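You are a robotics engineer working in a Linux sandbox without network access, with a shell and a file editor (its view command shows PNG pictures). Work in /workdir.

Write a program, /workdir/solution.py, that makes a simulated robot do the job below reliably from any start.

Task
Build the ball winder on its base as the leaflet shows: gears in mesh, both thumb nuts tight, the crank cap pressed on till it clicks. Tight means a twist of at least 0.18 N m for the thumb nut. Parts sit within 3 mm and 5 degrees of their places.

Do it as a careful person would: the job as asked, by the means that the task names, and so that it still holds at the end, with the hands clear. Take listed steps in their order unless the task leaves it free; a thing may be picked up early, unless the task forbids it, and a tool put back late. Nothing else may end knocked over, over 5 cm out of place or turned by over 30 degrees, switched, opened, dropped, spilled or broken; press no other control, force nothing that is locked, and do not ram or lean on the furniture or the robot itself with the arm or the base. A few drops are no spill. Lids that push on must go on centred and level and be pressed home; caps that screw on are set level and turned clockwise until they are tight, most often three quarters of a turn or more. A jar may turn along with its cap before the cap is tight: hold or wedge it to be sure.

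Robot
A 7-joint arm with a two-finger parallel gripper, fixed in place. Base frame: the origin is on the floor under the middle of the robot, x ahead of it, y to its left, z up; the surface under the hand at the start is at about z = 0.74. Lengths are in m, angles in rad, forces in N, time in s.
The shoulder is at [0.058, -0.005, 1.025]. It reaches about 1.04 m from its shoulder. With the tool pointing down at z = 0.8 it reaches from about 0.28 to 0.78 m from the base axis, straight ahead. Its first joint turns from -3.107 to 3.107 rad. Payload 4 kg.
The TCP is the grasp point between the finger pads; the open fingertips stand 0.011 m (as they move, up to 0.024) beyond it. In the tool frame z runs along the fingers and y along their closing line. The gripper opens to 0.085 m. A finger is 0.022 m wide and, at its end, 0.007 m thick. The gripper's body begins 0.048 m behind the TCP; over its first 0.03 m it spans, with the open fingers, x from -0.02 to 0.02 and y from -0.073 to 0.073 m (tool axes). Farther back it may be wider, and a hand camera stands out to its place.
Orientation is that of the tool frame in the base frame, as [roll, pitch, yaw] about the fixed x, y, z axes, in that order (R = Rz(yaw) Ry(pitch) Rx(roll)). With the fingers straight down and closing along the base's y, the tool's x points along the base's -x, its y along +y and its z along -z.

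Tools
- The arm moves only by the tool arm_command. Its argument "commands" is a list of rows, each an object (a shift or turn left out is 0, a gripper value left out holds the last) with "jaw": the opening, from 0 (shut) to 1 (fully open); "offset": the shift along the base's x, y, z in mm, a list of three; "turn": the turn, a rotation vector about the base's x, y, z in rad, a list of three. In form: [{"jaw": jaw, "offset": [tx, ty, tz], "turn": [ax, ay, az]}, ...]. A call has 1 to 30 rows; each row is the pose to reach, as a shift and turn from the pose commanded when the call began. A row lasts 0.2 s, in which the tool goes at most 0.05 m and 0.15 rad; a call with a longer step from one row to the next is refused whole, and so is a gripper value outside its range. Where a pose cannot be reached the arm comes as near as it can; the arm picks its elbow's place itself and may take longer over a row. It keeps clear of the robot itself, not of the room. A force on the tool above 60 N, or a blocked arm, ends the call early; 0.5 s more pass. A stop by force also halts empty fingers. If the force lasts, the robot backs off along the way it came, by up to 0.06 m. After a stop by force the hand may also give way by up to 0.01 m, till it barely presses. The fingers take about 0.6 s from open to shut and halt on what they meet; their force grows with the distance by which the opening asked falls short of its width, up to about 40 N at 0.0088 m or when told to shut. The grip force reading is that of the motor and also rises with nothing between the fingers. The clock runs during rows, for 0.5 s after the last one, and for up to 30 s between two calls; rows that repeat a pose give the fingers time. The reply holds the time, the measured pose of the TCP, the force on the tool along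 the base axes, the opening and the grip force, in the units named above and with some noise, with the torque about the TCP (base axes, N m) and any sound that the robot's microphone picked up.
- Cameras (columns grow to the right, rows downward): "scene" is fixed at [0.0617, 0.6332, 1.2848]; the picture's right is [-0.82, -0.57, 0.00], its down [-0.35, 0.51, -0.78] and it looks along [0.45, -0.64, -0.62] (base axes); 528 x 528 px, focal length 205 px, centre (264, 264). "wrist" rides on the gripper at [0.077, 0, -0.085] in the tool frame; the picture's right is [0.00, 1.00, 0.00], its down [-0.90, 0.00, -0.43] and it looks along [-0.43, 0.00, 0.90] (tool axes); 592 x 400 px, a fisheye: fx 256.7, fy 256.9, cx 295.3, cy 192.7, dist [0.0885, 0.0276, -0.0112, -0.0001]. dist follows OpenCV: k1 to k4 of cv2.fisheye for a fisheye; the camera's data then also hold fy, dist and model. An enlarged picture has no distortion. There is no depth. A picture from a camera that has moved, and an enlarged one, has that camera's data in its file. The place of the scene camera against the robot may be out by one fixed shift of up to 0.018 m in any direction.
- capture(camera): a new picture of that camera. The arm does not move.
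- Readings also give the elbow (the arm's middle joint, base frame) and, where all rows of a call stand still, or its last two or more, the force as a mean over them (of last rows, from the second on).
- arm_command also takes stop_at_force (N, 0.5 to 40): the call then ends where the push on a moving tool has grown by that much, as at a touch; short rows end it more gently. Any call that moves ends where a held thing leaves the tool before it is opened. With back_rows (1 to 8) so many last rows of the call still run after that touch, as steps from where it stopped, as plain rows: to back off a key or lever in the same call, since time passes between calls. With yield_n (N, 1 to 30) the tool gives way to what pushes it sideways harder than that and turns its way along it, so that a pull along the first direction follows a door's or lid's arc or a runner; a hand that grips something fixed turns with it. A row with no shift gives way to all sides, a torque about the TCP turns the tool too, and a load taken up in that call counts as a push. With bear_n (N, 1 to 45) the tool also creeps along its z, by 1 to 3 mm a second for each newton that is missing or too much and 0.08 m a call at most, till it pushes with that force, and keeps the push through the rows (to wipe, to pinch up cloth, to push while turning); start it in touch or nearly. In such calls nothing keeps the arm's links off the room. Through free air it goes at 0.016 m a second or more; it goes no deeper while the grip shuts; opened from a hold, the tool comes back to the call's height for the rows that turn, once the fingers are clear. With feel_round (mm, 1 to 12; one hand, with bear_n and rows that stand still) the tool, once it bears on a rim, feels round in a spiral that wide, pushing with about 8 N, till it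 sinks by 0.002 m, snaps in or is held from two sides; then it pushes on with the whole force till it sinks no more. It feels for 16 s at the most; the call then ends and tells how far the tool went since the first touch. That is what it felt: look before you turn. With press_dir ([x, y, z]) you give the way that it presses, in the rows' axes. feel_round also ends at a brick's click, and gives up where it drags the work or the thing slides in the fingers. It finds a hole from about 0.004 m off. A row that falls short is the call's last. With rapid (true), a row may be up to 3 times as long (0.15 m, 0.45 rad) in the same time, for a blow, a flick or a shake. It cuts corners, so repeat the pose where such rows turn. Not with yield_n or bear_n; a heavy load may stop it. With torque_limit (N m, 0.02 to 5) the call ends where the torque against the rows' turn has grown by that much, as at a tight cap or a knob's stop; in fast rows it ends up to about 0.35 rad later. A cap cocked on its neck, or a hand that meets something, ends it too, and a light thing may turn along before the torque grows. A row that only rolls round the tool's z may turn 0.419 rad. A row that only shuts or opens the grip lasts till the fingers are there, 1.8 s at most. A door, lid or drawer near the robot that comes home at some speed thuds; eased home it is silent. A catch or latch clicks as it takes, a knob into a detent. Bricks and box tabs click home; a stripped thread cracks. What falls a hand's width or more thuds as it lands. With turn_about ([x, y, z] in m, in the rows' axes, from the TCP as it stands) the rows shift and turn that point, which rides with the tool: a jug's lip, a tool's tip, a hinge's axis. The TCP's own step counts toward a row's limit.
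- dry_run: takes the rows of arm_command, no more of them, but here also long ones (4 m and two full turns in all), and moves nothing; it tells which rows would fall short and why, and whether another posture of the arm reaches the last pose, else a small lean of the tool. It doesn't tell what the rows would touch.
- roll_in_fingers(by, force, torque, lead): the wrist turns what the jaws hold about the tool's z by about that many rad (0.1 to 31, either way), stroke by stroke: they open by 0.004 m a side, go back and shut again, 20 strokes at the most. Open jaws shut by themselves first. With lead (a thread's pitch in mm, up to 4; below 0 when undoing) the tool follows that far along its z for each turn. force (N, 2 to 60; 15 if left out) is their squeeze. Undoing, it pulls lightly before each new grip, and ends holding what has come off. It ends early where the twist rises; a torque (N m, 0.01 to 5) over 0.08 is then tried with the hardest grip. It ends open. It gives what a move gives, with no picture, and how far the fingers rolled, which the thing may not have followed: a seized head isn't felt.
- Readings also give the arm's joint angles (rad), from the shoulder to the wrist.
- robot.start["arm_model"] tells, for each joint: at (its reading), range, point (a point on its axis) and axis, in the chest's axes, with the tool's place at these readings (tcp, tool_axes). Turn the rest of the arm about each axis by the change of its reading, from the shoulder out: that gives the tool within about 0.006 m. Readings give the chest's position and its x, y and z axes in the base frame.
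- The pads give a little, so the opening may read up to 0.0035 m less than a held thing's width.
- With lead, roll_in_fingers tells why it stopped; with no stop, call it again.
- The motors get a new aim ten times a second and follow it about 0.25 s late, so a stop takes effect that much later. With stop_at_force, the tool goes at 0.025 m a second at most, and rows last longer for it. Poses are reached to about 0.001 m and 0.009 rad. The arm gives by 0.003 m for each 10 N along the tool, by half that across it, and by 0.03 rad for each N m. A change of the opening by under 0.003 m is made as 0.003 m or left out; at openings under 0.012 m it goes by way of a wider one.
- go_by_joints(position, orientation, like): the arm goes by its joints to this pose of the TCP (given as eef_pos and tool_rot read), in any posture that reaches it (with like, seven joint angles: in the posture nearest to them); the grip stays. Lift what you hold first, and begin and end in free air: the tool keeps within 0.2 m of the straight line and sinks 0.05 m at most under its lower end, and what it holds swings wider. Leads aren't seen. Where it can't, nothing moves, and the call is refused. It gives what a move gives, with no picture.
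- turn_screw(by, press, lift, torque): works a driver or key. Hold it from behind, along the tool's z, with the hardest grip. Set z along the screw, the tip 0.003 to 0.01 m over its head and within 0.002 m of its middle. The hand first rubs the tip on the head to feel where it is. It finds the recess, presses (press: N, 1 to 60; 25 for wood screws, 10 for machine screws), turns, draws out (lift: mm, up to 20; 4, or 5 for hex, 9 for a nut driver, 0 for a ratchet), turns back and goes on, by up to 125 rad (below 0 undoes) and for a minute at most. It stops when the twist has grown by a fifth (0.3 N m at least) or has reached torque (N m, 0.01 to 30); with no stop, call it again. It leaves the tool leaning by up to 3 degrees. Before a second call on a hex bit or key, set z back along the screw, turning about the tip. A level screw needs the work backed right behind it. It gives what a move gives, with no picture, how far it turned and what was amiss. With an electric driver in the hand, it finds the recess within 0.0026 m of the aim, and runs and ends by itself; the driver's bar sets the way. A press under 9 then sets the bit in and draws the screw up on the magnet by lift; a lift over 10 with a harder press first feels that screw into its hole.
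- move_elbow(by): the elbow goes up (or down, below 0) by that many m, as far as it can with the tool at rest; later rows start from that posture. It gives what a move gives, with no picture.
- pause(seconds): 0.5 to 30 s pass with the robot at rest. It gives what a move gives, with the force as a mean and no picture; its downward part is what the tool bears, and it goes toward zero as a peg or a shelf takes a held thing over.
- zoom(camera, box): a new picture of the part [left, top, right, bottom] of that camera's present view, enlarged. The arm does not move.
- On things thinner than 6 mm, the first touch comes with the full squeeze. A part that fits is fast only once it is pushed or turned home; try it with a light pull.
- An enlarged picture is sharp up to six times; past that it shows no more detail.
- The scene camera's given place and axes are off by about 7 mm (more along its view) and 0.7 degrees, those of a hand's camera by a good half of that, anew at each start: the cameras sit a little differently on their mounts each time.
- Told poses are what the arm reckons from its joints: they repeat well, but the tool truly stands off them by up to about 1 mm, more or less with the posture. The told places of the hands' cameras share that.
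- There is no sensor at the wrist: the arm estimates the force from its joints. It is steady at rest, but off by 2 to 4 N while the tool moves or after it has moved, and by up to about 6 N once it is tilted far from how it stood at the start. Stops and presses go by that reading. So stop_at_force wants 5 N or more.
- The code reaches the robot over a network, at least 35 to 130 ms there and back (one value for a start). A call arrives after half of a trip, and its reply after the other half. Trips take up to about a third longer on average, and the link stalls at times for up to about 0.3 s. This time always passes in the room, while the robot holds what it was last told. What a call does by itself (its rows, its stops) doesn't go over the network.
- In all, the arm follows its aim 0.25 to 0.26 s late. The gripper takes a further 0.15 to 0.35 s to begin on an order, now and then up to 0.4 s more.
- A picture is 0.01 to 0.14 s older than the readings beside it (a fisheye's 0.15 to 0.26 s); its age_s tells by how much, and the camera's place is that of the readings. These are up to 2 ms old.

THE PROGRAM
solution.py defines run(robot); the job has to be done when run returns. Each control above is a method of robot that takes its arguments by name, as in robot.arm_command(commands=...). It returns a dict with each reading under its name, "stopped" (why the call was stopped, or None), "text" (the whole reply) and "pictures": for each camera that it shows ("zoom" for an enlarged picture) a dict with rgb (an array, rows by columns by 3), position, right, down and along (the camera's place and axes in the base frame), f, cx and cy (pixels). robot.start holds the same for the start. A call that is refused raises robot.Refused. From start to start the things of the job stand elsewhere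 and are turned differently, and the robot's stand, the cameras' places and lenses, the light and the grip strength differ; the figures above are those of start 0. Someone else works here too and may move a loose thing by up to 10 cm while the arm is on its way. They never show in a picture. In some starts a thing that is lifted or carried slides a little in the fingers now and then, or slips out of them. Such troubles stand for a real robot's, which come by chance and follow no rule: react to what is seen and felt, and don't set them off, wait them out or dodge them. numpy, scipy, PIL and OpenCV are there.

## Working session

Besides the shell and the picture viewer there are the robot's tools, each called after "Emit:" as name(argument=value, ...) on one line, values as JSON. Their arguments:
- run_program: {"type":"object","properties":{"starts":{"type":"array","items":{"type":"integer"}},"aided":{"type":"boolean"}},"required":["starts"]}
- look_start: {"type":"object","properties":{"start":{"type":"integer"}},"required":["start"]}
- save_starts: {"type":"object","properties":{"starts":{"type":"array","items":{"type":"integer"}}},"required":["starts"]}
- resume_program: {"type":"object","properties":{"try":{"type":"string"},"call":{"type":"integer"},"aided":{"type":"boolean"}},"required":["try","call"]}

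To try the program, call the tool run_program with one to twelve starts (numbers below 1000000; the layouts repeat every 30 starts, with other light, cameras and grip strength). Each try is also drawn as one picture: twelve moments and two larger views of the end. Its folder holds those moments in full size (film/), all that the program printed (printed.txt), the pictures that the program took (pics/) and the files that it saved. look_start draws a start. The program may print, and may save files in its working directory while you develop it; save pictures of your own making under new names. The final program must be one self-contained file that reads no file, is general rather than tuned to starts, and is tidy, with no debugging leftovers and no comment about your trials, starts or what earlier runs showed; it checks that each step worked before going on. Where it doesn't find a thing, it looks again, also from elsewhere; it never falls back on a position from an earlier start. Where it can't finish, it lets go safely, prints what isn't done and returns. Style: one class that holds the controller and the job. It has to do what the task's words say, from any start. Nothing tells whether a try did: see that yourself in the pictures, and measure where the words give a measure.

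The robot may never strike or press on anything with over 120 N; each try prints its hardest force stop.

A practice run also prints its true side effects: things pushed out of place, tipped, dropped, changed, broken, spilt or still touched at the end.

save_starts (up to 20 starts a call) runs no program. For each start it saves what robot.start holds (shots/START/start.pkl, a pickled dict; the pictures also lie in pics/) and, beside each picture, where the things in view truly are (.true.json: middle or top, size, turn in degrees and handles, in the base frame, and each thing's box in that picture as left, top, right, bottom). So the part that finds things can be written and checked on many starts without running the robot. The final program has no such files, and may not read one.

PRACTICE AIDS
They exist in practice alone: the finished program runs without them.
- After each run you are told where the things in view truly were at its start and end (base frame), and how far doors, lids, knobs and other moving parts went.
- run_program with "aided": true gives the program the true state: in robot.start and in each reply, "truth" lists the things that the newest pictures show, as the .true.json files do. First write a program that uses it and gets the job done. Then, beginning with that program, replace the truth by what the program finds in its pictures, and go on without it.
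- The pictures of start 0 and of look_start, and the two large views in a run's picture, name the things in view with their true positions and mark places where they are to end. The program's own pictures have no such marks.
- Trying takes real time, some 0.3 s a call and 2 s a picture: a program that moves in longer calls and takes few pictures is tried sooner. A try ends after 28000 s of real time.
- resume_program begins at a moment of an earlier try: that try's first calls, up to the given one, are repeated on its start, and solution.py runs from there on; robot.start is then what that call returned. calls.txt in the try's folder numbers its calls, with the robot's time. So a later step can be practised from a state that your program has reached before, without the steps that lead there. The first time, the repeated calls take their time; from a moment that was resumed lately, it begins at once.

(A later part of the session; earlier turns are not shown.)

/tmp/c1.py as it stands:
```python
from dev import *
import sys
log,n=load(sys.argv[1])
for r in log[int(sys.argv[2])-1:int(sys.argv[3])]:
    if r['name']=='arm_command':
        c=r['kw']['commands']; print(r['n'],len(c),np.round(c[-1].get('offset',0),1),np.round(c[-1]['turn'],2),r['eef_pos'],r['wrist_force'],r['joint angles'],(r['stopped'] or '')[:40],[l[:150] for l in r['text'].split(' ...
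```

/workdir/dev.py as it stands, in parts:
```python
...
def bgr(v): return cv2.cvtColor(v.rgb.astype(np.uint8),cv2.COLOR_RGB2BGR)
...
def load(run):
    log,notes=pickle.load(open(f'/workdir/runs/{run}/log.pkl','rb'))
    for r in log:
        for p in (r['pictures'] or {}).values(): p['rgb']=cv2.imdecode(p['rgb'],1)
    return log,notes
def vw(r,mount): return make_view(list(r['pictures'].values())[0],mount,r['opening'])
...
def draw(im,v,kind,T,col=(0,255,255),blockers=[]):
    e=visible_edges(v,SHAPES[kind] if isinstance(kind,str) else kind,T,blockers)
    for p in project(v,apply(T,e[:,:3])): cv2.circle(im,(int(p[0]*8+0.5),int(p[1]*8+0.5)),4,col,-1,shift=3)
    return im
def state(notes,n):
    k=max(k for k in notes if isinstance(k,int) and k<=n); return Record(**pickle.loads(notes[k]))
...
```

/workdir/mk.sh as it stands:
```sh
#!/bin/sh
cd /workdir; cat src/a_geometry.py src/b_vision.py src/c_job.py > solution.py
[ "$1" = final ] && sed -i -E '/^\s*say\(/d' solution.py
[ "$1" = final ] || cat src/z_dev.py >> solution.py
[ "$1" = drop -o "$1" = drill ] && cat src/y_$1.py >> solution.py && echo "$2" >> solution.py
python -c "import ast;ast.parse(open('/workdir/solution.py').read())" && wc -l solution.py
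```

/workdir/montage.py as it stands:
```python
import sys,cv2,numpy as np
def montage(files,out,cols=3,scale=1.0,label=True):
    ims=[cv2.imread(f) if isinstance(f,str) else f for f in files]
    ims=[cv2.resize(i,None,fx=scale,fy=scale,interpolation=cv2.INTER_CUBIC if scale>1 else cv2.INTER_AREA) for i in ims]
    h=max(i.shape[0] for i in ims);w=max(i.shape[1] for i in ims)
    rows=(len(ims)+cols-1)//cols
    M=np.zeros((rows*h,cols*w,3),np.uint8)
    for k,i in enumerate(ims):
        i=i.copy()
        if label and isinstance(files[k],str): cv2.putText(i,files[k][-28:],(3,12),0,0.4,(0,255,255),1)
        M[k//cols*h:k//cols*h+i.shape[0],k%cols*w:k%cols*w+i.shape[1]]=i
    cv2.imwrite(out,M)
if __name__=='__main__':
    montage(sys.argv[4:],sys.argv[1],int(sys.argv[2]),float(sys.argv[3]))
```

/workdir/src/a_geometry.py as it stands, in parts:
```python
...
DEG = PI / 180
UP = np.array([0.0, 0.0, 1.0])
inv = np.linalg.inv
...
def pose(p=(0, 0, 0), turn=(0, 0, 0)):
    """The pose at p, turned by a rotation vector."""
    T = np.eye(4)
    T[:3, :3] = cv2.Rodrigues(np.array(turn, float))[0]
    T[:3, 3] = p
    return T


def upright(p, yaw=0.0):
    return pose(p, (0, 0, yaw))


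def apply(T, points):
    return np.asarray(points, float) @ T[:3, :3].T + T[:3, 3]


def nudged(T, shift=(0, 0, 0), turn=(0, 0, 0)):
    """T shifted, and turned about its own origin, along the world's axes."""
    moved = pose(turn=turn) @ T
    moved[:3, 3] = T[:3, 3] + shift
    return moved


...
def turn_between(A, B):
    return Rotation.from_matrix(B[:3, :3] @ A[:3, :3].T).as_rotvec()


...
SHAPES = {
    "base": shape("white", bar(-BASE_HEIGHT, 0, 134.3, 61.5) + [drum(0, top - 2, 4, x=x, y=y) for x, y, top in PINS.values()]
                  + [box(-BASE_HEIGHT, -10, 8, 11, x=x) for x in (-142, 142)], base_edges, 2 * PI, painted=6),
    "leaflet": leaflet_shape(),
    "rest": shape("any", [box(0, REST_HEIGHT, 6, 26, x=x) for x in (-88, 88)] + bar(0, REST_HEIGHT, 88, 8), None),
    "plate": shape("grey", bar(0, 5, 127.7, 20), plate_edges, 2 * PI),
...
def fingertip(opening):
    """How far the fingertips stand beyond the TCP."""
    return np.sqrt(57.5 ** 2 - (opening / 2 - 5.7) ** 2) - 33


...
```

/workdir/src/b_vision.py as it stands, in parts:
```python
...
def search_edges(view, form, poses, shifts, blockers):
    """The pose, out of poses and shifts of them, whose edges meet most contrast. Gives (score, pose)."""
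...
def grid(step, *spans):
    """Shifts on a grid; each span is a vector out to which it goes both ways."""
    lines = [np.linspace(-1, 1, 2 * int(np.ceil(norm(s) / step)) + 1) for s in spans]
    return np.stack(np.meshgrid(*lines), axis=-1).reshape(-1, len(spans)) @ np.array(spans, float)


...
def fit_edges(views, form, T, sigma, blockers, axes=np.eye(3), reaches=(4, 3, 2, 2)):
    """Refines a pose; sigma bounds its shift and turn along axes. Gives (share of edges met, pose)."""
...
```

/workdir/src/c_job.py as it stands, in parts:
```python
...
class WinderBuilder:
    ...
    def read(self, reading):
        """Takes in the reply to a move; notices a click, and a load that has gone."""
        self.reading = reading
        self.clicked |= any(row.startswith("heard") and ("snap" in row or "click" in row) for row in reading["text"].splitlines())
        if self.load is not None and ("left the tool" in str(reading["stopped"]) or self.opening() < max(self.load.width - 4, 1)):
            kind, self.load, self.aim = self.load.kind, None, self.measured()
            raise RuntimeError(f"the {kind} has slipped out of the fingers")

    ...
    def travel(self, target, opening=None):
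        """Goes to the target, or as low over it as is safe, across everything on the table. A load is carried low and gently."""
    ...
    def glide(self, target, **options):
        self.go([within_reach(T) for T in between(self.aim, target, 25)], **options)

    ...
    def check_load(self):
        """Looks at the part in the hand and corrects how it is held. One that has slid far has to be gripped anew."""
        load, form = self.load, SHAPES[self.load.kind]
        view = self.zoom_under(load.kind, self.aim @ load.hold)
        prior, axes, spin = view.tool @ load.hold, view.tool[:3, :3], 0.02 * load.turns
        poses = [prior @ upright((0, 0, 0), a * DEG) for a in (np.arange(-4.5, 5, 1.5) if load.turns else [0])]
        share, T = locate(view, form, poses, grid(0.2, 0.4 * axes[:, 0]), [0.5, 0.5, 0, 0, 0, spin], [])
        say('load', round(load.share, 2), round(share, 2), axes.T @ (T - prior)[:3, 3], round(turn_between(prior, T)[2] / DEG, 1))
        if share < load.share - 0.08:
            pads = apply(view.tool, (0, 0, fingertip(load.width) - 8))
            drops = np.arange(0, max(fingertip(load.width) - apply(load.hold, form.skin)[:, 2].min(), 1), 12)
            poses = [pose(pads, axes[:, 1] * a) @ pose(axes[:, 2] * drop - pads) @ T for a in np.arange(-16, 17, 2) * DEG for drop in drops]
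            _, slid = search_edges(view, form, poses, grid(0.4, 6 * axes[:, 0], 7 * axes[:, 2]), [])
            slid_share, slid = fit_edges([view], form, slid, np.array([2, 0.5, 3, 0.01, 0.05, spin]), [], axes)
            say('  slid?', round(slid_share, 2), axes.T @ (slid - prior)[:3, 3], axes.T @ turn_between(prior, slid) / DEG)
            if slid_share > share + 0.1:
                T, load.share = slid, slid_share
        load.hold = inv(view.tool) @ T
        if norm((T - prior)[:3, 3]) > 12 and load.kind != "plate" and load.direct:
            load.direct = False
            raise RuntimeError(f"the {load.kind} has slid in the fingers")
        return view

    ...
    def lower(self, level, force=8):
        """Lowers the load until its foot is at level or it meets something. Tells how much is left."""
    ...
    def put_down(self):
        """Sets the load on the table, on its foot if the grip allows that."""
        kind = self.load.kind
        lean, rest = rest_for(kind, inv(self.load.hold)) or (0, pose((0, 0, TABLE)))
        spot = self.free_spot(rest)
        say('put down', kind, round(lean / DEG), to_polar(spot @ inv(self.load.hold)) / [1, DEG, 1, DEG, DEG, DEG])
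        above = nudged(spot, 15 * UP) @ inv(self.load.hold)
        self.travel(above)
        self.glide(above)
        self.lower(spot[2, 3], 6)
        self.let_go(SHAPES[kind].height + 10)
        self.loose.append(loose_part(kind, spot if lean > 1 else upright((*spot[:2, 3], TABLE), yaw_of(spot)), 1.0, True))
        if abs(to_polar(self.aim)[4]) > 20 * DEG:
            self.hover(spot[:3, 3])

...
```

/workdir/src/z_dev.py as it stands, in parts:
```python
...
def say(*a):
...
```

Emit:
run_program(starts=[21,22,23,24,25,27], aided=true)

```text
start 21: the program ran to its end; ended at 1036 s after 476 calls; force stops 0; side effects: none; picture: runs/029_start21/film.png
truly, at the start (base frame, m): large gear middle [0.553, 0.475, 0.76], turned -107.0 degrees; middle gear middle [0.417, 0.529, 0.75], turned 52.0 degrees; small gear middle [0.488, 0.342, 0.76], turned -42.0 degrees; bridge plate middle [0.708, 0.368, 0.754], turned -87.0 degrees; spacer middle [0.442, 0.276, 0.752], turned 91.0 degrees; spacer middle [0.51, 0.092, 0.752], turned 45.0 degrees; crank middle [0.665, -0.007, 0.764], turned 40.0 degrees; winding cone middle [0.609, -0.263, 0.784], turned -37.0 degrees; yarn guide middle [0.704, -0.153, 0.791], turned -87.0 degrees; thumb nut middle [0.423, 0.112, 0.747], turned -20.0 degrees; thumb nut middle [0.314, 0.137, 0.747], turned 171.0 degrees; crank cap middle [0.437, 0.175, 0.748], turned -61.0 degrees
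truly, at the end (base frame, m): large gear middle [0.585, 0.155, 0.779], turned -92.0 degrees; middle gear middle [0.585, 0.218, 0.768], turned 67.0 degrees; bridge plate middle [0.585, 0.201, 0.782], turned -90.0 degrees; crank middle [0.564, 0.156, 0.809], turned 178.0 degrees; winding cone middle [0.584, 0.256, 0.83], turned 23.0 degrees; yarn guide middle [0.632, 0.318, 0.807], turned -90.0 degrees; thumb nut middle [0.585, 0.315, 0.792], turned -33.0 degrees; thumb nut middle [0.585, 0.085, 0.792], turned 131.0 degrees; crank cap middle [0.585, 0.155, 0.808], turned -91.0 degrees; plate rest middle [0.708, 0.368, 0.746], turned -87.0 degrees; leaflet middle [0.866, 0.196, 0.873], turned -90.0 degrees
Mishap: the crank does not go home
The ball winder is built.
cpu 152 calls 476 time 1035.5

start 22: the program ran to its end; ended at 920 s after 431 calls; force stops 0; side effects: none; picture: runs/029_start22/film.png
truly, at the start (base frame, m): large gear middle [0.481, 0.106, 0.76], turned -80.0 degrees; middle gear middle [0.47, 0.245, 0.75], turned 170.0 degrees; small gear middle [0.575, 0.258, 0.76], turned 57.0 degrees; bridge plate middle [0.732, 0.254, 0.754], turned -87.0 degrees; spacer middle [0.739, -0.422, 0.752], turned 16.0 degrees; crank middle [0.69, -0.311, 0.764], turned -45.0 degrees; winding cone middle [0.463, -0.04, 0.784], turned -45.0 degrees; yarn guide middle [0.569, -0.388, 0.791], turned -93.0 degrees; thumb nut middle [0.494, -0.287, 0.747], turned 148.0 degrees; thumb nut middle [0.744, -0.139, 0.747], turned 71.0 degrees; crank cap middle [0.678, -0.146, 0.748], turned -17.0 degrees; plate rest middle [0.732, 0.254, 0.746], turned -87.0 degrees
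truly, at the end (base frame, m): large gear middle [0.585, -0.045, 0.779], turned -85.0 degrees; middle gear middle [0.585, 0.018, 0.768], turned -148.0 degrees; bridge plate middle [0.586, 0.0, 0.782], turned -90.0 degrees; crank middle [0.564, -0.047, 0.809], turned -175.0 degrees; winding cone middle [0.585, 0.055, 0.83], turned -45.0 degrees; yarn guide middle [0.632, 0.118, 0.807], turned -90.0 degrees; thumb nut middle [0.585, -0.115, 0.792], turned 154.0 degrees; thumb nut middle [0.585, 0.115, 0.792], turned 18.0 degrees; crank cap middle [0.585, -0.045, 0.808], turned 9.0 degrees; plate rest middle [0.732, 0.254, 0.746], turned -87.0 degrees; leaflet middle [0.884, 0.0, 0.873], turned -90.0 degrees
Mishap: the fingers did not close on the cap
The ball winder is built.
cpu 154 calls 431 time 920.0

start 23: the program ran to its end; ended at 1208 s after 571 calls; force stops 1, the hardest at 60 N; side effects: none; picture: runs/029_start23/film.png
truly, at the start (base frame, m): large gear middle [0.49, -0.087, 0.76], turned 85.0 degrees; middle gear middle [0.525, 0.052, 0.75], turned 155.0 degrees; small gear middle [0.501, 0.355, 0.76], turned 75.0 degrees; bridge plate middle [0.66, 0.255, 0.754], turned -94.0 degrees; spacer middle [0.73, -0.226, 0.752], turned 129.0 degrees; spacer middle [0.605, -0.397, 0.752], turned 48.0 degrees; crank middle [0.74, -0.042, 0.764], turned -138.0 degrees; winding cone middle [0.633, -0.269, 0.784], turned -86.0 degrees; yarn guide middle [0.751, -0.296, 0.791], turned -68.0 degrees; thumb nut middle [0.463, -0.301, 0.747], turned -22.0 degrees; thumb nut middle [0.515, -0.171, 0.747], turned -9.0 degrees; crank cap middle [0.654, -0.451, 0.748], turned 177.0 degrees; plate rest middle [0.66, 0.255, 0.746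], turned -94.0 degrees
truly, at the end (base frame, m): large gear middle [0.635, -0.095, 0.779], turned 91.0 degrees; middle gear middle [0.635, -0.032, 0.768], turned 80.0 degrees; bridge plate middle [0.635, -0.05, 0.782], turned -90.0 degrees; crank middle [0.614, -0.095, 0.809], turned -179.0 degrees; winding cone middle [0.635, 0.006, 0.83], turned -56.0 degrees; yarn guide middle [0.682, 0.068, 0.807], turned -90.0 degrees; thumb nut middle [0.635, 0.065, 0.792], turned -4.0 degrees; thumb nut middle [0.635, -0.165, 0.792], turned -31.0 degrees; crank cap middle [0.635, -0.095, 0.808], turned -156.0 degrees; plate rest middle [0.66, 0.255, 0.746], turned -94.0 degrees; leaflet middle [0.934, -0.05, 0.873], turned -90.0 degrees
Mishap: the plate does not seem to sit in its place
Mishap: the arm stopped on its way: None
Mishap: the arm stopped on its way: None
Mishap: the arm stopped on its way: stopped in row 2: the force on the tool passed its limit at 60 N (the readings are from after the stop); the commanded pose is now the measured one
The ball winder is built.
cpu 183 calls 571 time 1207.8

start 24: the program ran to its end; ended at 881 s after 422 calls; force stops 0; side effects: none; picture: runs/029_start24/film.png
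truly, at the start (base frame, m): large gear middle [0.431, 0.333, 0.76], turned 130.0 degrees; middle gear middle [0.669, 0.587, 0.75], turned 83.0 degrees; small gear middle [0.429, 0.559, 0.76], turned -65.0 degrees; bridge plate middle [0.695, 0.372, 0.754], turned -88.0 degrees; spacer middle [0.663, 0.037, 0.752], turned 134.0 degrees; spacer middle [0.718, 0.004, 0.752], turned -169.0 degrees; crank middle [0.741, -0.215, 0.764], turned -178.0 degrees; winding cone middle [0.578, -0.033, 0.784], turned -161.0 degrees; yarn guide middle [0.666, -0.081, 0.791], turned -52.0 degrees; thumb nut middle [0.519, -0.162, 0.747], turned 77.0 degrees; thumb nut middle [0.525, -0.21, 0.747], turned -20.0 degrees; crank cap middle [0.635, -0.191, 0.748], turned 3.0 degrees
truly, at the end (base frame, m): large gear middle [0.585, 0.155, 0.779], turned 88.0 degrees; middle gear middle [0.585, 0.218, 0.768], turned 145.0 degrees; bridge plate middle [0.586, 0.2, 0.782], turned -90.0 degrees; spacer middle [0.585, 0.316, 0.768], turned -123.0 degrees; crank middle [0.564, 0.156, 0.809], turned 178.0 degrees; winding cone middle [0.586, 0.256, 0.83], turned -125.0 degrees; yarn guide middle [0.632, 0.318, 0.807], turned -90.0 degrees; thumb nut middle [0.585, 0.085, 0.792], turned 104.0 degrees; thumb nut middle [0.585, 0.315, 0.792], turned 14.0 degrees; crank cap middle [0.585, 0.155, 0.808], turned 20.0 degrees; plate rest middle [0.695, 0.372, 0.746], turned -88.0 degrees; leaflet middle [0.884, 0.2, 0.873], turned -90.0 degrees
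The ball winder is built.
cpu 121 calls 422 time 881.1

start 25: the program ran to its end; ended at 1019 s after 481 calls; force stops 0; side effects: none; picture: runs/029_start25/film.png
truly, at the start (base frame, m): large gear middle [0.506, 0.356, 0.76], turned -128.0 degrees; middle gear middle [0.543, 0.51, 0.75], turned -77.0 degrees; small gear middle [0.609, 0.569, 0.76], turned 90.0 degrees; bridge plate middle [0.703, 0.261, 0.754], turned -101.0 degrees; spacer middle [0.383, 0.066, 0.752], turned 140.0 degrees; crank middle [0.659, -0.091, 0.764], turned -14.0 degrees; winding cone middle [0.426, -0.205, 0.784], turned -99.0 degrees; yarn guide middle [0.701, -0.143, 0.791], turned -114.0 degrees; thumb nut middle [0.671, -0.006, 0.747], turned 78.0 degrees; thumb nut middle [0.466, -0.049, 0.747], turned 29.0 degrees; crank cap middle [0.695, 0.087, 0.748], turned 13.0 degrees
truly, at the end (base frame, m): large gear middle [0.585, 0.105, 0.779], turned -180.0 degrees; middle gear middle [0.585, 0.168, 0.768], turned -20.0 degrees; bridge plate middle [0.586, 0.151, 0.782], turned -90.0 degrees; crank middle [0.564, 0.105, 0.809], turned -180.0 degrees; winding cone middle [0.585, 0.206, 0.83], turned -32.0 degrees; yarn guide middle [0.632, 0.268, 0.807], turned -90.0 degrees; thumb nut middle [0.585, 0.265, 0.792], turned 84.0 degrees; thumb nut middle [0.585, 0.035, 0.792], turned 16.0 degrees; crank cap middle [0.585, 0.105, 0.808], turned -2.0 degrees; plate rest middle [0.703, 0.261, 0.746], turned -101.0 degrees; leaflet middle [0.878, 0.172, 0.873], turned -90.0 degrees
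The ball winder is built.
cpu 133 calls 481 time 1019.4

start 27: the program ran to its end; ended at 1016 s after 450 calls; force stops 0; side effects: none; picture: runs/029_start27/film.png
truly, at the start (base frame, m): large gear middle [0.379, 0.243, 0.76], turned -92.0 degrees; middle gear middle [0.573, 0.662, 0.75], turned -178.0 degrees; small gear middle [0.477, 0.346, 0.76], turned 82.0 degrees; bridge plate middle [0.694, 0.488, 0.754], turned -81.0 degrees; spacer middle [0.687, 0.218, 0.752], turned 167.0 degrees; spacer middle [0.432, 0.135, 0.752], turned 171.0 degrees; crank middle [0.486, -0.165, 0.764], turned -157.0 degrees; winding cone middle [0.793, -0.093, 0.784], turned -61.0 degrees; yarn guide middle [0.69, -0.14, 0.791], turned -73.0 degrees; thumb nut middle [0.54, -0.065, 0.747], turned -99.0 degrees; thumb nut middle [0.394, -0.085, 0.747], turned -64.0 degrees; crank cap middle [0.491, 0.027, 0.748], turned -157.0 degrees
truly, at the end (base frame, m): large gear middle [0.585, 0.156, 0.779], turned -88.0 degrees; middle gear middle [0.585, 0.218, 0.768], turned -162.0 degrees; bridge plate middle [0.585, 0.201, 0.782], turned -90.0 degrees; spacer middle [0.585, 0.315, 0.768], turned -161.0 degrees; crank middle [0.564, 0.155, 0.809], turned -178.0 degrees; winding cone middle [0.586, 0.256, 0.83], turned 36.0 degrees; yarn guide middle [0.632, 0.318, 0.807], turned -91.0 degrees; thumb nut middle [0.585, 0.315, 0.792], turned -87.0 degrees; thumb nut middle [0.585, 0.085, 0.792], turned -60.0 degrees; crank cap middle [0.585, 0.155, 0.808], turned -157.0 degrees; plate rest middle [0.694, 0.488, 0.746], turned -81.0 degrees; leaflet middle [0.862, 0.2, 0.873], turned -91.0 degrees
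The ball winder is built.
cpu 135 calls 450 time 1015.9
```

```bash
cd /workdir; sh -c "awk '/== crank/,/== cap/' runs/029_start21/say.txt" | grep -v ' fit' | cut -c1-130 | head -70; echo; awk '/== cap/,/== cone/' runs/029_start22/say.txt | grep -v ' fit' | cut -c1-130 | head -30
```

```text
[340] == crank large 29.5
[344] examine crank [0.71] [648.33 -19.78 740.  ] 39.7 moved [-0.4  -1.01]
[344] take crank [ 588.67   -1.93  770.77 -138.4    -0.     -0.  ] 39.0 True 41
[348] width 27.2 35.7
[349] held 0.61 [ 0.18  0.45 30.49] planned [ 0.   -0.   30.77] turn [-0.08  0.08  0.48]
[349] goal [547.05  16.53 816.03 -16.19  -0.08   0.08]
[351] load 0.61 0.54 [ 0.63 -0.01 -0.  ] 0.3
[351] sight 0.78 [-0.11 -0.37  0.  ]
[351] align [ -0.84  -0.1  -11.83] [-1.5   0.62 -0.36]
[353] load 0.61 0.5 [ 0.03 -0.01  0.  ] 0.0
[353]   slid? 0.69 [-3.2  -0.13  3.64] [ 0.02 -1.7   0.15]
[353] sight 0.76 [-0.54 -0.15  0.  ]
[353] align [ 2.55 -0.19  4.04] [ -1.54 -29.45   2.5 ]
[355] load 0.69 0.69 [ 0.   -0.02  0.  ] 0.1
[355] sight 0.76 [-0.21  0.01  0.  ]
[355] align [-0.15 -0.34 -0.43] [ 1.38  2.67 -7.64]
[357] lower 10.5 [-1.2, 0.7, 2.6] stopped in row 15: the force o
[359] lower 10.7 [-3.5, -1.3, 2.1] stopped in row 5: the force on
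[361] lower 10.6 [0.7, -1.5, 3.5] stopped in row 8: the force on
[363] lower 10.6 [0.7, -0.3, 2.3] stopped in row 7: the force on
[365] lower 10.4 [1.1, 0.7, 1.9] stopped in row 7: the force on
[367] lower 10.5 [-0.9, -0.1, 1.9] stopped in row 7: the force on
[369] lower 10.5 [-0.5, -0.2, 3.7] stopped in row 6: the force on
[371] lower 10.5 [-0.4, -0.9, -0.2] stopped in row 7: the force on
[373] lower 10.5 [0.4, 0.1, 1.3] stopped in row 7: the force on
[375] lower 10.5 [-0.3, -0.9, 1.4] stopped in row 6: the force on
[377] lower 10.5 [0.6, 0.3, 1.0] stopped in row 7: the force on
[379] lower 10.6 [-2.2, 1.5, 2.6] stopped in row 7: the force on
[380] TROUBLE the crank does not go home
[380] put down crank 0 [481.4   -3.05 774.2    3.34   1.62   0.  ]
[383] lower -0.2 [-0.4, 1.0, 2.2] 
[389] recovered [('crank', [539.0, -26.0], 0.99), ('cap', [436.0, 175.0], 0.75), ('cone', [608.0, -263.0], 0.93), ('guide', [705.0
[397] measure crank [519.41 -25.9  748.07]
[397] measured crank 0.74 [541.14 -25.09 738.57] 2 -179
[398] examine crank [0.72] [541.32 -25.93 740.  ] -179.5 moved [-0.05 -0.78]
[398] take crank [482.02  -3.08 770.77   3.57   0.    -0.  ] 39.0 True 30
[402] width 26.9 35.8
[403] held 0.63 [ 0.76  0.   31.05] planned [ 0.   -0.   30.77] turn [-0.13 -0.17 -0.43]
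[403] goal [546.23  16.51 816.59 -17.08   0.17   0.13]
[405] load 0.63 0.61 [-0.43  0.03 -0.  ] -0.1
[405] sight 0.76 [-0.4 -0.6  0. ]
[405] align [ -0.23  -0.55 -11.75] [ 0.56 -0.93 -1.13]
[407] load 0.63 0.64 [-0.17 -0.03 -0.  ] -0.0
[407] sight 0.74 [-0.18 -0.15  0.  ]
[407] align [ 0.12  0.28 -0.32] [ 0.59 -0.5  -1.12]
[409] lower 0.1 [-2.0, -1.9, 3.1] stopped in row 19: the force o
[412] sight 0.82 [-0.33 -0.25 -0.  ]
[412] confirm crank 0.72 [-0.43  0.16 -0.36] 0.3
[412] == cap large 44

[357] == cap large 44
[360] examine cap [0.37, 0.76] [ 677.28 -146.81  740.  ] -0.0 moved [0.02 0.13]
[360] take cap [634.5  -13.38 770.14  -1.62  -0.    -0.  ] 32.0 True 34
[364] width 0.0 15.9
[364] TROUBLE the fingers did not close on the cap
[368] recovered [('guide', [567.0, -390.0], 0.92), ('cap', [721.0, -215.0], 0.86), ('cone', [462.0, -42.0], 0.84)]
[376] measure cap [ 721.3  -214.71  750.14]
[376] measured cap 0.74 [ 719.78 -214.31  740.28] 3 9
[377] examine cap [0.4, 0.67] [ 720.22 -214.7   740.  ] 9.1 moved [-0.04 -0.04]
[377] take cap [694.25 -18.01 770.14  -2.84   0.     0.  ] 32.0 True 34
[381] width 18.7 20.7
[382] held 0.87 [-0.23  0.15 30.18] planned [ 0.   -0.   30.14] turn [-0.17 -0.32  0.  ]
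[382] goal [526.59  -5.   830.19  -9.96   0.32   0.17]
[384] load 0.87 0.91 [-0.09 -0.03 -0.  ] -0.0
[384] sight 0.75 [ 0.02 -0.08  0.  ]
[384] align [  0.15   0.56 -11.69] [ 0.05  1.27 -0.08]
[386] load 0.87 0.89 [0.02 0.01 0.  ] 0.0
[386] sight 0.73 [-0.21  0.29  0.  ]
[386] align [-0.02  0.14 -0.07] [-0.04  1.51 -0.16]
[387] lower 0.2 [-0.5, -0.2, 2.9] 
[388] press [-4.1, -0.3, 11.7] True
[392] sight 0.78 [-0.17  0.31 -0.  ]
[392] confirm cap 0.79 [0.32 0.04 0.84] -0.0
[392] == cone small 30
```

```bash
cd /workdir; awk '/== plate/,/== nut right/' runs/029_start23/say.txt | grep -v ' fit' | cut -c1-150 | head -90
```

```text
[145] == plate None 24
[155] measure plate [655.1  184.08 755.75]
[155] measured plate 0.2 [654.57 180.18 751.49] 3 86
[171] map [('cone', [634.0, -270.0], 0.95), ('nut', [462.0, -299.0], 0.94), ('nut', [516.0, -172.0], 0.91), ('plate', [663.0, 261.0], np.float64(0.88)
[174] examine plate [0.92] [659.81 255.54 752.  ] -94.0 moved [-3.62 -5.93]
[174] take plate [651.97  23.08 768.69  62.96  -0.    -0.  ] 52.0 True 9
[178] width 40.0 30.7
[179] held 0.84 [-0.2  -0.16 17.17] planned [ 0.   -0.   16.69] turn [ 0.07 -0.06  0.24]
[179] goal [577.37  -4.87 797.11  95.13   0.06  -0.07]
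[181] load 0.84 0.38 [-0.14 -0.1  -0.  ] -1.3
[181]   slid? 0.41 [-0.89 -0.39  2.93] [-0.11 -9.08  1.64]
[181] sight 0.84 [-0.29  0.06 -0.  ]
[181] align [ -0.13   0.15 -11.98] [ 0.89  0.03 27.33]
[183] load 0.84 0.36 [0.   0.05 0.  ] 0.3
[183]   slid? 0.46 [-0.02 -0.12  0.17] [  0.   -10.94  -0.21]
[183] sight 0.86 [-0.13  0.08 -0.  ]
[183] align [0.61 0.13 0.21] [ 1.02  1.27 -9.06]
[185] lower 16.7 [1.7, 0.3, 3.2] stopped in row 14: the force o
[187] lower 16.6 [2.9, 0.1, 3.1] stopped in row 4: the force on
[189] load 0.84 0.42 [ 0.14  0.52 -0.  ] 0.2
[189]   slid? 0.6 [-1.15  0.54  7.99] [-0.01 -7.39 -0.34]
[189] sight 0.86 [-0.35 -0.19  0.  ]
[189] align [-1.24 -2.73  8.59] [131.05  -0.65  -1.23]
[191] load 0.6 0.53 [0.2  0.1  0.01] 0.0
[191] sight 0.83 [-0.28 -0.34 -0.  ]
[191] align [0.08 0.53 0.15] [-3.56  0.92 -2.32]
[193] lower 8.4 [0.7, 0.1, 1.8] stopped in row 12: the force o
[195] lower 7.9 [1.0, -1.1, 1.1] stopped in row 5: the force on
[197] load 0.6 0.51 [-0.    0.03  0.  ] 0.0
[197]   slid? 0.51 [-0.14  0.02 -0.18] [ 0.02 -0.32  0.03]
[197] sight 0.73 [-0.12 -0.18  0.  ]
[197] align [0.3  0.08 0.29] [-4.88  2.03 -4.35]
[199] lower 2.0 [1.1, 1.0, 5.7] 
[201] lower 0.9 [0.0, 1.5, 8.9] 
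[204] sight 0.78 [-0.34 -0.46 -0.  ]
[204] confirm plate 0.69 [ 0.32 -0.56  3.16] -0.2
[204] TROUBLE the plate does not seem to sit in its place
[208] recovered [('plate', [635.0, -49.0], 0.99), ('cone', [633.0, -270.0], 0.97), ('nut', [462.0, -299.0], 0.92), ('guide', [752.0, -296.0], 0.89), (
[216] measure plate [635.15 -49.23 783.7 ]
[216] measured plate 0.72 [635.36 -48.41 784.43] 2 -90
[216] take plate [577.25  -4.89 801.12 -84.65   0.    -0.  ] 52.0 True 9
[220] width 40.0 30.7
[220] goal [577.25  -4.89 796.64 -85.09   0.    -0.  ]
[222] load 1.0 0.52 [0.32 0.02 0.  ] 0.4
[222]   slid? 0.85 [-0.92 -0.06  0.07] [-0.06  2.07  0.06]
[222] sight 0.96 [-0.04 -0.57 -0.  ]
[222] align [ 0.2  -2.14  0.16] [37.42  0.07 -4.53]
[224] load 0.85 0.83 [-0.03 -0.03  0.  ] 0.0
[224] sight 0.93 [-0.21 -0.39 -0.  ]
[224] align [-0.41  0.18 -0.04] [ 0.43  2.58 -4.3 ]
[226] lower 1.9 [1.8, -0.6, 1.3] stopped in row 23: the force o
[228] lower 0.6 [1.0, 1.7, 2.7] 
[231] sight 0.85 [ 0.1   0.21 -0.  ]
[231] confirm plate 0.9 [ 0.12 -0.65 -0.29] -0.0
[231] == nut right 29
```

```bash
cd /workdir; grep -n -B9 -A12 'TROUBLE the arm' runs/029_start23/say.txt | grep -v ' fit' | cut -c1-170 | head -70
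```

```text
313-[519] lower 0.6 [0.5, 1.2, 4.0] 
314-[522] sight 0.87 [ 0.02  0.04 -0.  ]
315-[522] confirm cone 0.82 [ 0.33 -0.07  0.32] 0.0
316-[522] == guide corner 0
317-[525] examine guide [0.59] [ 750.63 -294.74  740.  ] 1.2 moved [-1.3  -0.57]
318-[525] take guide [748.31 -23.2  819.13  24.39  10.    -0.  ] 16.0 False 10
319-[529] width 4.0 27.0
320-[530] held 0.55 [-12.62   0.18  77.88] planned [-10.94  -0.    78.42] turn [-0.12  0.08 -0.02]
321-[530] put down guide 0 [679.03 -24.87 818.9   -5.13   9.92  -0.  ]
322:[532] TROUBLE the arm stopped on its way: None
323-[532] put down guide 0 [679.03 -24.87 818.9   -5.13   9.92  -0.  ]
324:[534] TROUBLE the arm stopped on its way: None
325-[534] put down guide 0 [679.03 -24.87 818.9   -5.13   9.92  -0.  ]
326:[536] TROUBLE the arm stopped on its way: stopped in row 2: the force on the tool passed its limit at 60 N (the readings are from after the stop); the commanded pose 
327-[536] put down guide 0 [679.03 -24.87 818.9   -5.13   9.92  -0.  ]
328-[539] lower 15.4 [0.8, 1.2, 1.1] stopped in row 5: the force on
329-[546] recovered [('guide', [677.0, -286.0], 0.99)]
330-[554] measure guide [ 676.83 -286.23  763.12]
```

```bash
cd /workdir; python /tmp/c1.py 029_start23 526 542 | cut -c1-260; cat > /tmp/g7.py <<'E'
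from dev import *
log,n=load('029_start23')
for r in log[530:536]: print(r['n'],r['tool_rot'],r['moment'],r['gripper_width'],r['elbow'])
for r in log[530]['kw']['commands']: print(np.round(r['offset'],1),np.round(r['turn'],2))
s=state(n,530)
for t in s.fixed+s.loose: print(t.kind,t.pose[:3,3].round())
E
python /tmp/g7.py; awk '/^\[554\]/,0' runs/029_start23/say.txt | grep -v ' fit' | cut -c1-150
```

```text
526 4 [-1.  -0.5  0. ] [ 0.   -0.    0.02] [0.7484, -0.2942, 0.8877] [1.6, 2.3, -0.7] [-0.569, 1.26, -0.988, 0.377, 0.874, 1.497, 0.274]  ["joints allow a turn about the tool's z of: [3.316, -2.793]"]
527 1 [ 0.  0. -8.] [0. 0. 0.] [0.7487, -0.2941, 0.8799] [1.3, 1.2, 0.5] [-0.576, 1.264, -0.984, 0.4, 0.873, 1.478, 0.265]  ["joints allow a turn about the tool's z of: [3.316, -2.793]"]
528 4 [  0.   -0.  -60.9] [0. 0. 0.] [0.7482, -0.2938, 0.8192] [1.0, 1.2, 0.6] [-0.618, 1.309, -0.955, 0.534, 0.873, 1.34, 0.215]  ["joints allow a turn about the tool's z of: [3.316, -2.793]"]
529 3 [0. 0. 0.] [0. 0. 0.] [0.7481, -0.294, 0.8192] [1.1, 0.8, 1.0] [-0.618, 1.309, -0.955, 0.534, 0.873, 1.34, 0.215]  ["joints allow a turn about the tool's z of: [3.316, -2.793]"]
531 9 [-71.8   9.1  29.9] [-0.    0.   -0.54] [0.6753, -0.2851, 0.8499] [2.9, -0.3, 2.2] [-0.742, 1.063, -0.815, 1.031, 0.808, 1.15, -0.518]  ["joints allow a turn about the tool's z of: [3.316, -3.665]"]
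532 3 [  0.   0. -15.] [0. 0. 0.] [0.678, -0.2857, 0.8495] [-1.3, 1.7, 18.4] [-0.74, 1.061, -0.81, 1.037, 0.81, 1.133, -0.522]  ["joints allow a turn about the tool's z of: [3.316, -3.665]"]
533 4 [-1.9  0.1  0. ] [0.01 0.01 0.  ] [0.6781, -0.2867, 0.8496] [1.4, 1.1, 17.8] [-0.74, 1.063, -0.81, 1.028, 0.806, 1.14, -0.518]  ["joints allow a turn about the tool's z of: [3.316, -3.665]"]
534 3 [  0.    0.  -15.6] [0. 0. 0.] [0.6808, -0.2876, 0.8469] [0.3, 0.2, 35.5] [-0.737, 1.065, -0.801, 1.033, 0.812, 1.121, -0.52]  ["joints allow a turn about the tool's z of: [3.316, -3.665]"]
535 5 [-4.7  2.   2.2] [0.01 0.02 0.  ] [0.6763, -0.2853, 0.846] [3.9, -0.6, 30.8] [-0.731, 1.066, -0.799, 1.023, 0.801, 1.147, -0.515]  ["joints allow a turn about the tool's z of: [3.316, -3.665]"]
536 3 [  0.    0.  -15.2] [0. 0. 0.] [0.6765, -0.2854, 0.8392] [0.4, 1.4, -0.8] [-0.735, 1.082, -0.813, 1.025, 0.822, 1.148, -0.524] stopped in row 2: the force on the tool  ["joints allow a turn about the tool's z of: [3.316, -3.665]", 'stops so far: 1, the h
537 5 [-0.4 -0.2  9.8] [-0.   -0.01  0.  ] [0.6765, -0.2851, 0.8506] [1.3, 0.6, -1.7] [-0.744, 1.063, -0.819, 1.033, 0.813, 1.147, -0.524]  ["joints allow a turn about the tool's z of: [3.316, -3.665]", 'stops so far: 1, the hardest at 60 N']
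538 3 [  0.    0.  -15.1] [0. 0. 0.] [0.6765, -0.285, 0.8345] [1.2, 0.3, 0.1] [-0.742, 1.079, -0.805, 1.051, 0.82, 1.114, -0.534]  ["joints allow a turn about the tool's z of: [3.316, -3.665]", 'stops so far: 1, the hardest at 60 N']
539 11 [  0.    0.  -16.8] [0. 0. 0.] [0.6771, -0.2859, 0.8343] [0.8, 1.2, 1.1] [-0.74, 1.08, -0.801, 1.045, 0.817, 1.115, -0.529] stopped in row 5: the force on the tool  ["joints allow a turn about the tool's z of: [3.316, -3.665]", 'stops so far: 1, the har
540 3 [0. 0. 0.] [0. 0. 0.] [0.6765, -0.2851, 0.8342] [1.6, 0.0, 1.4] [-0.74, 1.079, -0.801, 1.051, 0.817, 1.114, -0.532]  ["joints allow a turn about the tool's z of: [3.316, -3.665]", 'stops so far: 1, the hardest at 60 N']
541 7 [  0.   0. 110.] [0. 0. 0.] [0.6763, -0.285, 0.9439] [0.9, 1.6, -1.4] [-0.717, 0.974, -0.85, 0.883, 0.747, 1.342, -0.442]  ["joints allow a turn about the tool's z of: [2.967, -3.665]", 'stops so far: 1, the hardest at 60 N']
542 3 [0. 0. 0.] [0. 0. 0.] [0.6763, -0.2851, 0.9438] [0.9, 1.5, -1.5] [-0.717, 0.974, -0.85, 0.883, 0.747, 1.342, -0.442]  ["joints allow a turn about the tool's z of: [2.967, -3.665]", 'stops so far: 1, the hardest at 60 N']
531 [-3.14, -0.174, -0.525] [0.11, 0.51, -0.07] 0.004 [0.324, -0.2521, 1.2341]
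532 [-3.14, -0.188, -0.525] [-0.16, 0.2, -0.01] 0.004 [0.324, -0.2521, 1.2341]
533 [-3.138, -0.184, -0.529] [-0.29, -0.07, 0.0] 0.004 [0.325, -0.252, 1.2328]
534 [-3.14, -0.196, -0.526] [-0.04, 0.12, 0.01] 0.004 [0.3262, -0.2509, 1.2329]
535 [3.138, -0.173, -0.527] [-0.07, 0.04, -0.01] 0.004 [0.3281, -0.25, 1.2322]
536 [3.138, -0.167, -0.525] [-0.22, 0.05, -0.12] 0.004 [0.329, -0.2531, 1.226]
[ 0.   0.  14.9] [-0. -0. -0.]
[ 0.   0.  29.9] [-0. -0. -0.]
[ 0.   0.  29.9] [-0. -0. -0.]
[-18.1   1.9  29.9] [-0.    0.   -0.14]
[-36.    4.1  29.9] [-0.    0.   -0.27]
[-54.    6.4  29.9] [-0.    0.   -0.41]
[-71.8   9.1  29.9] [-0.    0.   -0.54]
[-71.8   9.1  29.9] [-0.    0.   -0.54]
[-71.8   9.1  29.9] [-0.    0.   -0.54]
base [635. -49. 756.]
leaflet [838. -49. 740.]
large [635. -95. 758.]
middle [635. -32. 758.]
small [635.   6. 758.]
spacer [ 636. -164.  756.]
spacer [636.  66. 756.]
rest [660. 256. 740.]
plate [635. -50. 780.]
nut [ 635. -165.  785.]
nut [635.  66. 785.]
crank [635. -94. 785.]
cap [635. -94. 800.]
cone [635.   6. 786.]
[554] measure guide [ 676.83 -286.23  763.12]
[554] measured guide 0.75 [ 680.45 -287.74  741.18] 0 -31
[555] examine guide [0.57] [ 679.93 -287.63  740.  ] -29.8 moved [-0.4   0.16]
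[555] take guide [683.41 -24.89 819.38  -4.95  -0.    -0.  ] 16.0 True 0
[559] width 4.0 26.6
[560] held 0.52 [ 0.3  -0.03 79.59] planned [ 0.   -0.   79.38] turn [-0.1   0.22  0.  ]
[560] goal [625.89   6.29 835.54  -6.27  -0.22   0.1 ]
[562] load 0.52 0.56 [ 0.14 -0.11  0.  ] -0.0
[562] sight 0.83 [-0.76  0.02 -0.  ]
[562] align [ -1.26   0.07 -12.17] [-1.05  2.47  0.43]
[564] load 0.52 0.55 [ 0.01  0.04 -0.  ] -0.0
[564] sight 0.85 [-0.64  0.06  0.  ]
[564] align [0.75 0.13 0.35] [-0.39 -1.11  0.13]
[566] lower 0.2 [0.2, 0.9, 2.1] 
[569] sight 0.8 [-0.5   0.11 -0.  ]
[569] confirm guide 0.56 [-0.39  0.25 -1.34] -6.2
```

View /workdir/runs/029_start23/film.png

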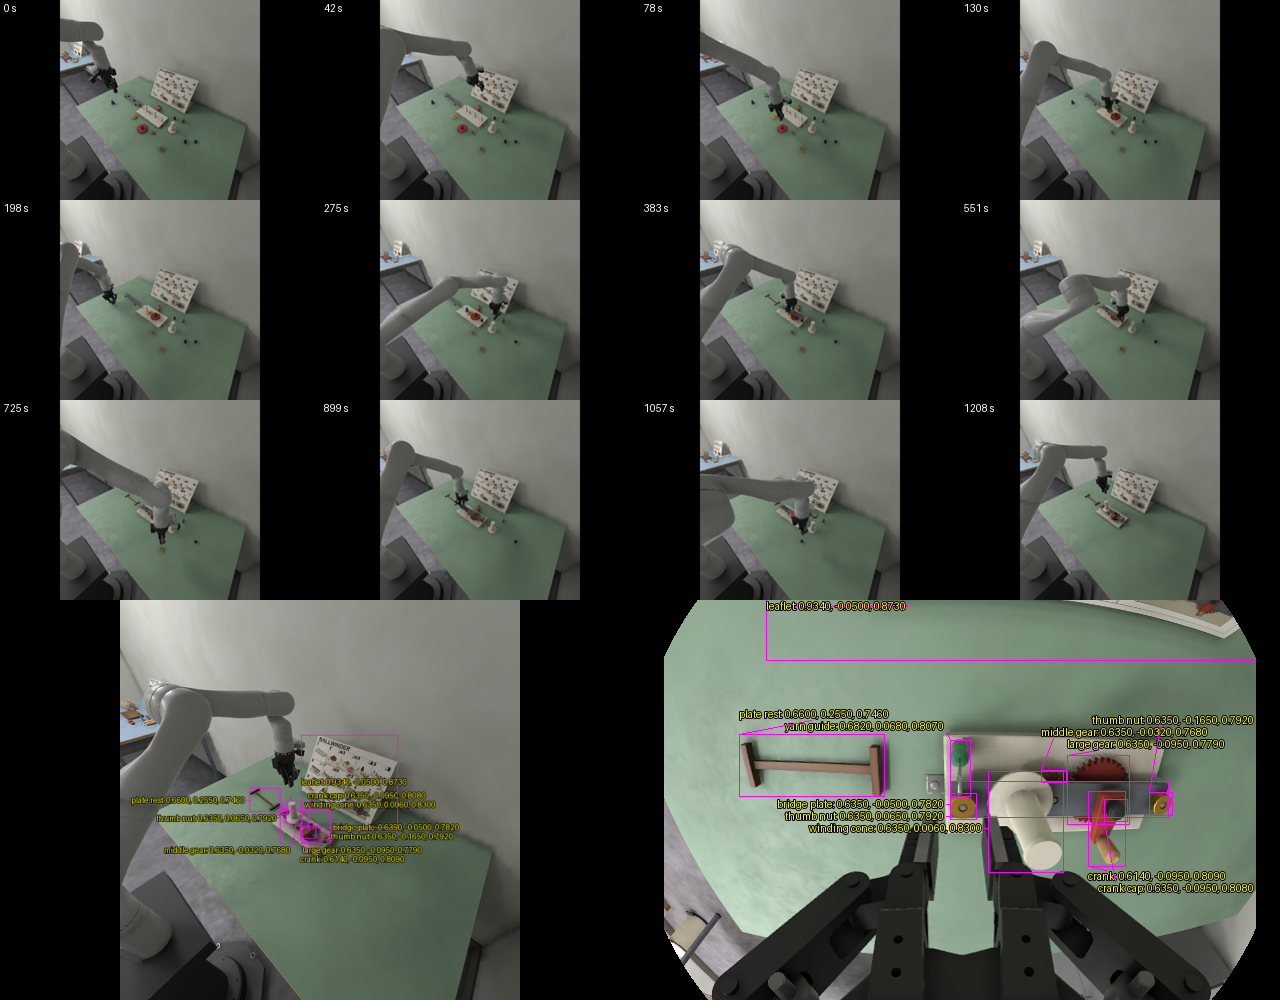

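```bash
cd /workdir; cat > /tmp/g7.py <<'E'
from dev import *
exec(open('/workdir/src/c_job.py').read())
log,n=load('029_start23'); ims=[]
for c in (181,183,189,197):
    s=state(n,c-1); load_=s.load; form=SHAPES['plate']; view=vw(log[c-1],n['mount'])
    prior,axes=view.tool@load_.hold,view.tool[:3,:3]
    pads = apply(view.tool, (0, 0, fingertip(load_.width) - 8))
    for stepa,rng in ((2,16),(1,20),(0.5,20)):
        t0=time.time()
        poses = [pose(pads, axes[:, 1] * a) @ pose(- pads) @ prior @ upright((0,0,0),b*DEG) for a in np.arange(-rng, rng+.1, stepa) * DEG for b in (0,)]
        sc, slid = search_edges(view, form, poses, grid(0.4, 6 * axes[:, 0], 7 * axes[:, 2]), [])
        sh, slid = fit_edges([view], form, slid, np.array([2, 0.5, 3, 0.01, 0.05, 0.02]), [], axes)
        print(c,stepa,round(sc,3),round(sh,2), axes.T @ (slid - prior)[:3, 3], axes.T @ turn_between(prior, slid) / DEG, round(time.time()-t0,1))
    im=bgr(view); draw(im,view,'plate',slid); ims.append(im)
    print([ (t['centre'],t['tilt']) for t in log[c-1]['truth'] if t['name']=='bridge plate'], prior[:3,3])
montage(ims,'/tmp/m.png',2,0.9)
E
python /tmp/g7.py
```

```text
181 2 0.426 0.78 [-0.06  0.04  5.52] [ 0.03 -0.23 -0.13] 0.4
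181 1 0.426 0.78 [-0.06  0.04  5.52] [ 0.03 -0.23 -0.13] 0.6
181 0.5 0.43 0.78 [-0.06  0.04  5.53] [ 0.02 -0.24 -0.12] 1.2
[([0.635, -0.05, 0.823], 0)] [635.08 -49.19 825.93]
183 2 0.344 0.49 [-0.11 -0.17  0.53] [ -0.04 -12.09  -0.26] 0.3
183 1 0.344 0.49 [-0.11 -0.17  0.53] [ -0.04 -12.09  -0.26] 0.6
183 0.5 0.344 0.49 [-0.11 -0.17  0.53] [ -0.04 -12.09  -0.26] 1.2
[([0.634, -0.05, 0.811], 0)] [634.38 -49.31 813.74]
189 2 0.376 0.63 [-1.08  0.3   6.92] [-0.06 -5.32 -0.71] 0.3
189 1 0.386 0.64 [-0.88 -0.11  4.19] [-0.05 -9.43 -0.01] 0.6
189 0.5 0.386 0.64 [-0.88 -0.11  4.19] [-0.05 -9.43 -0.01] 1.5
[([0.636, -0.049, 0.797], 4)] [635.48 -48.85 799.92]
197 2 0.366 0.52 [-0.09  0.01 -0.25] [ 0.03 -0.43  0.05] 0.4
197 1 0.37 0.49 [-0.04  0.01 -0.28] [ 0.02 -0.48  0.06] 0.8
197 0.5 0.371 0.51 [ 0.36  0.03 -0.44] [ 0.04 -1.14  0.14] 1.3
[([0.634, -0.049, 0.797], 4)] [634.75 -49.36 791.61]
```

View /tmp/m.png

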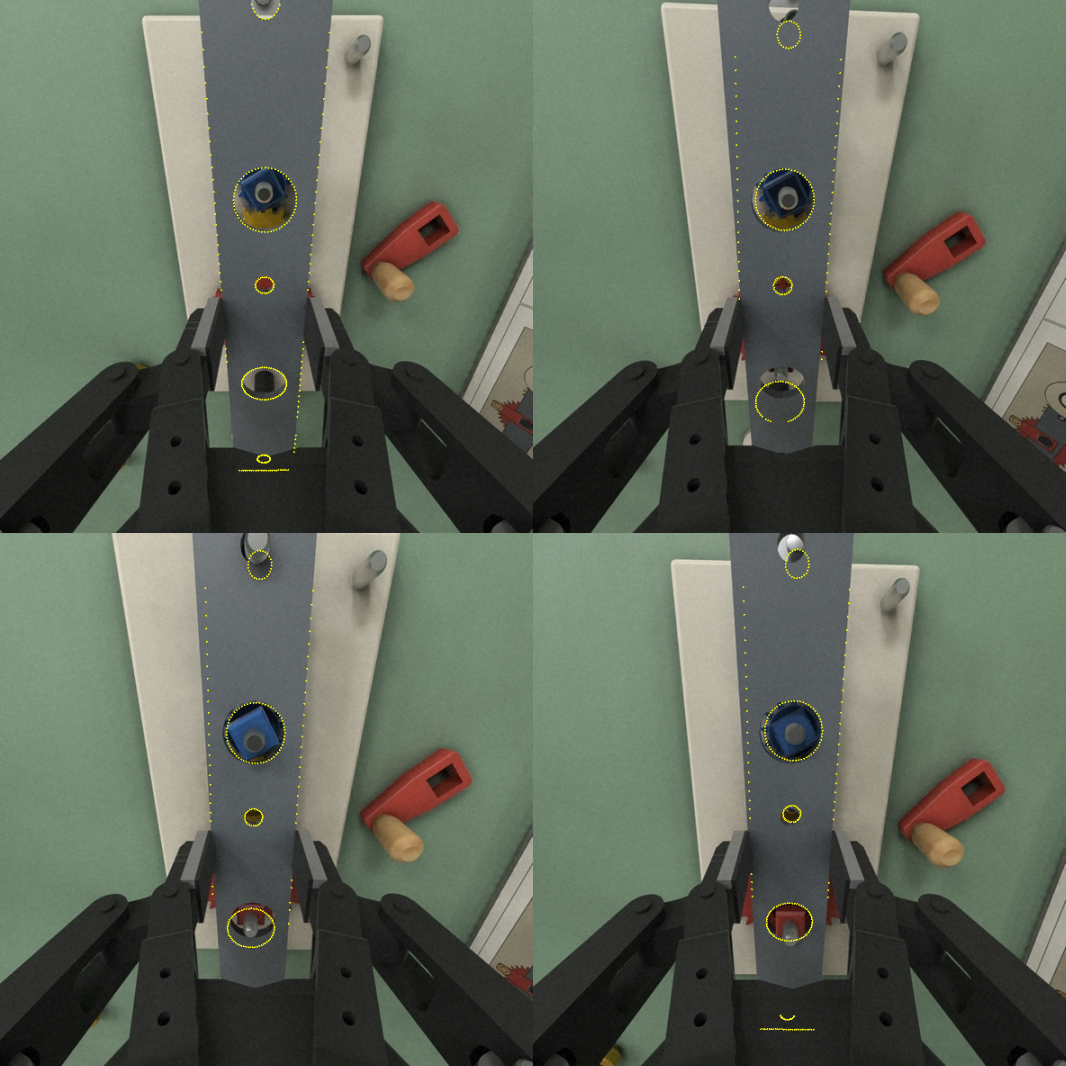

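```bash
cd /workdir; python - <<'E'
p='src/c_job.py'; s=open(p).read()
s=s.replace('''            poses = [pose(pads, axes[:, 1] * a) @ pose(axes[:, 2] * drop - pads) @ T for a in np.arange(-16, 17, 2) * DEG for drop in drops]
''','''            poses = [pose(pads, axes[:, 1] * a) @ pose(axes[:, 2] * drop - pads) @ P
                     for a, drop, P in product(np.arange(-18, 18.1, 1.5) * DEG, drops, (prior, T))]
''')
s=s.replace('''                T, load.share = slid, slid_share
''','''                T, load.share = slid, slid_share
            elif share < 0.6 * load.share:
                T = prior
''')
s=s.replace('''        above = nudged(spot, 15 * UP) @ inv(self.load.hold)
        self.travel(above)
        self.glide(above)
        self.lower(spot[2, 3], 6)
        self.let_go''','''        self.travel(spot @ inv(self.load.hold))
        self.lower(spot[2, 3], 6)
        spot[:2, 3] = (self.aim @ self.load.hold)[:2, 3]
        self.let_go''')
open(p,'w').write(s)
E
./mk.sh
```

```text
1773 solution.py
```

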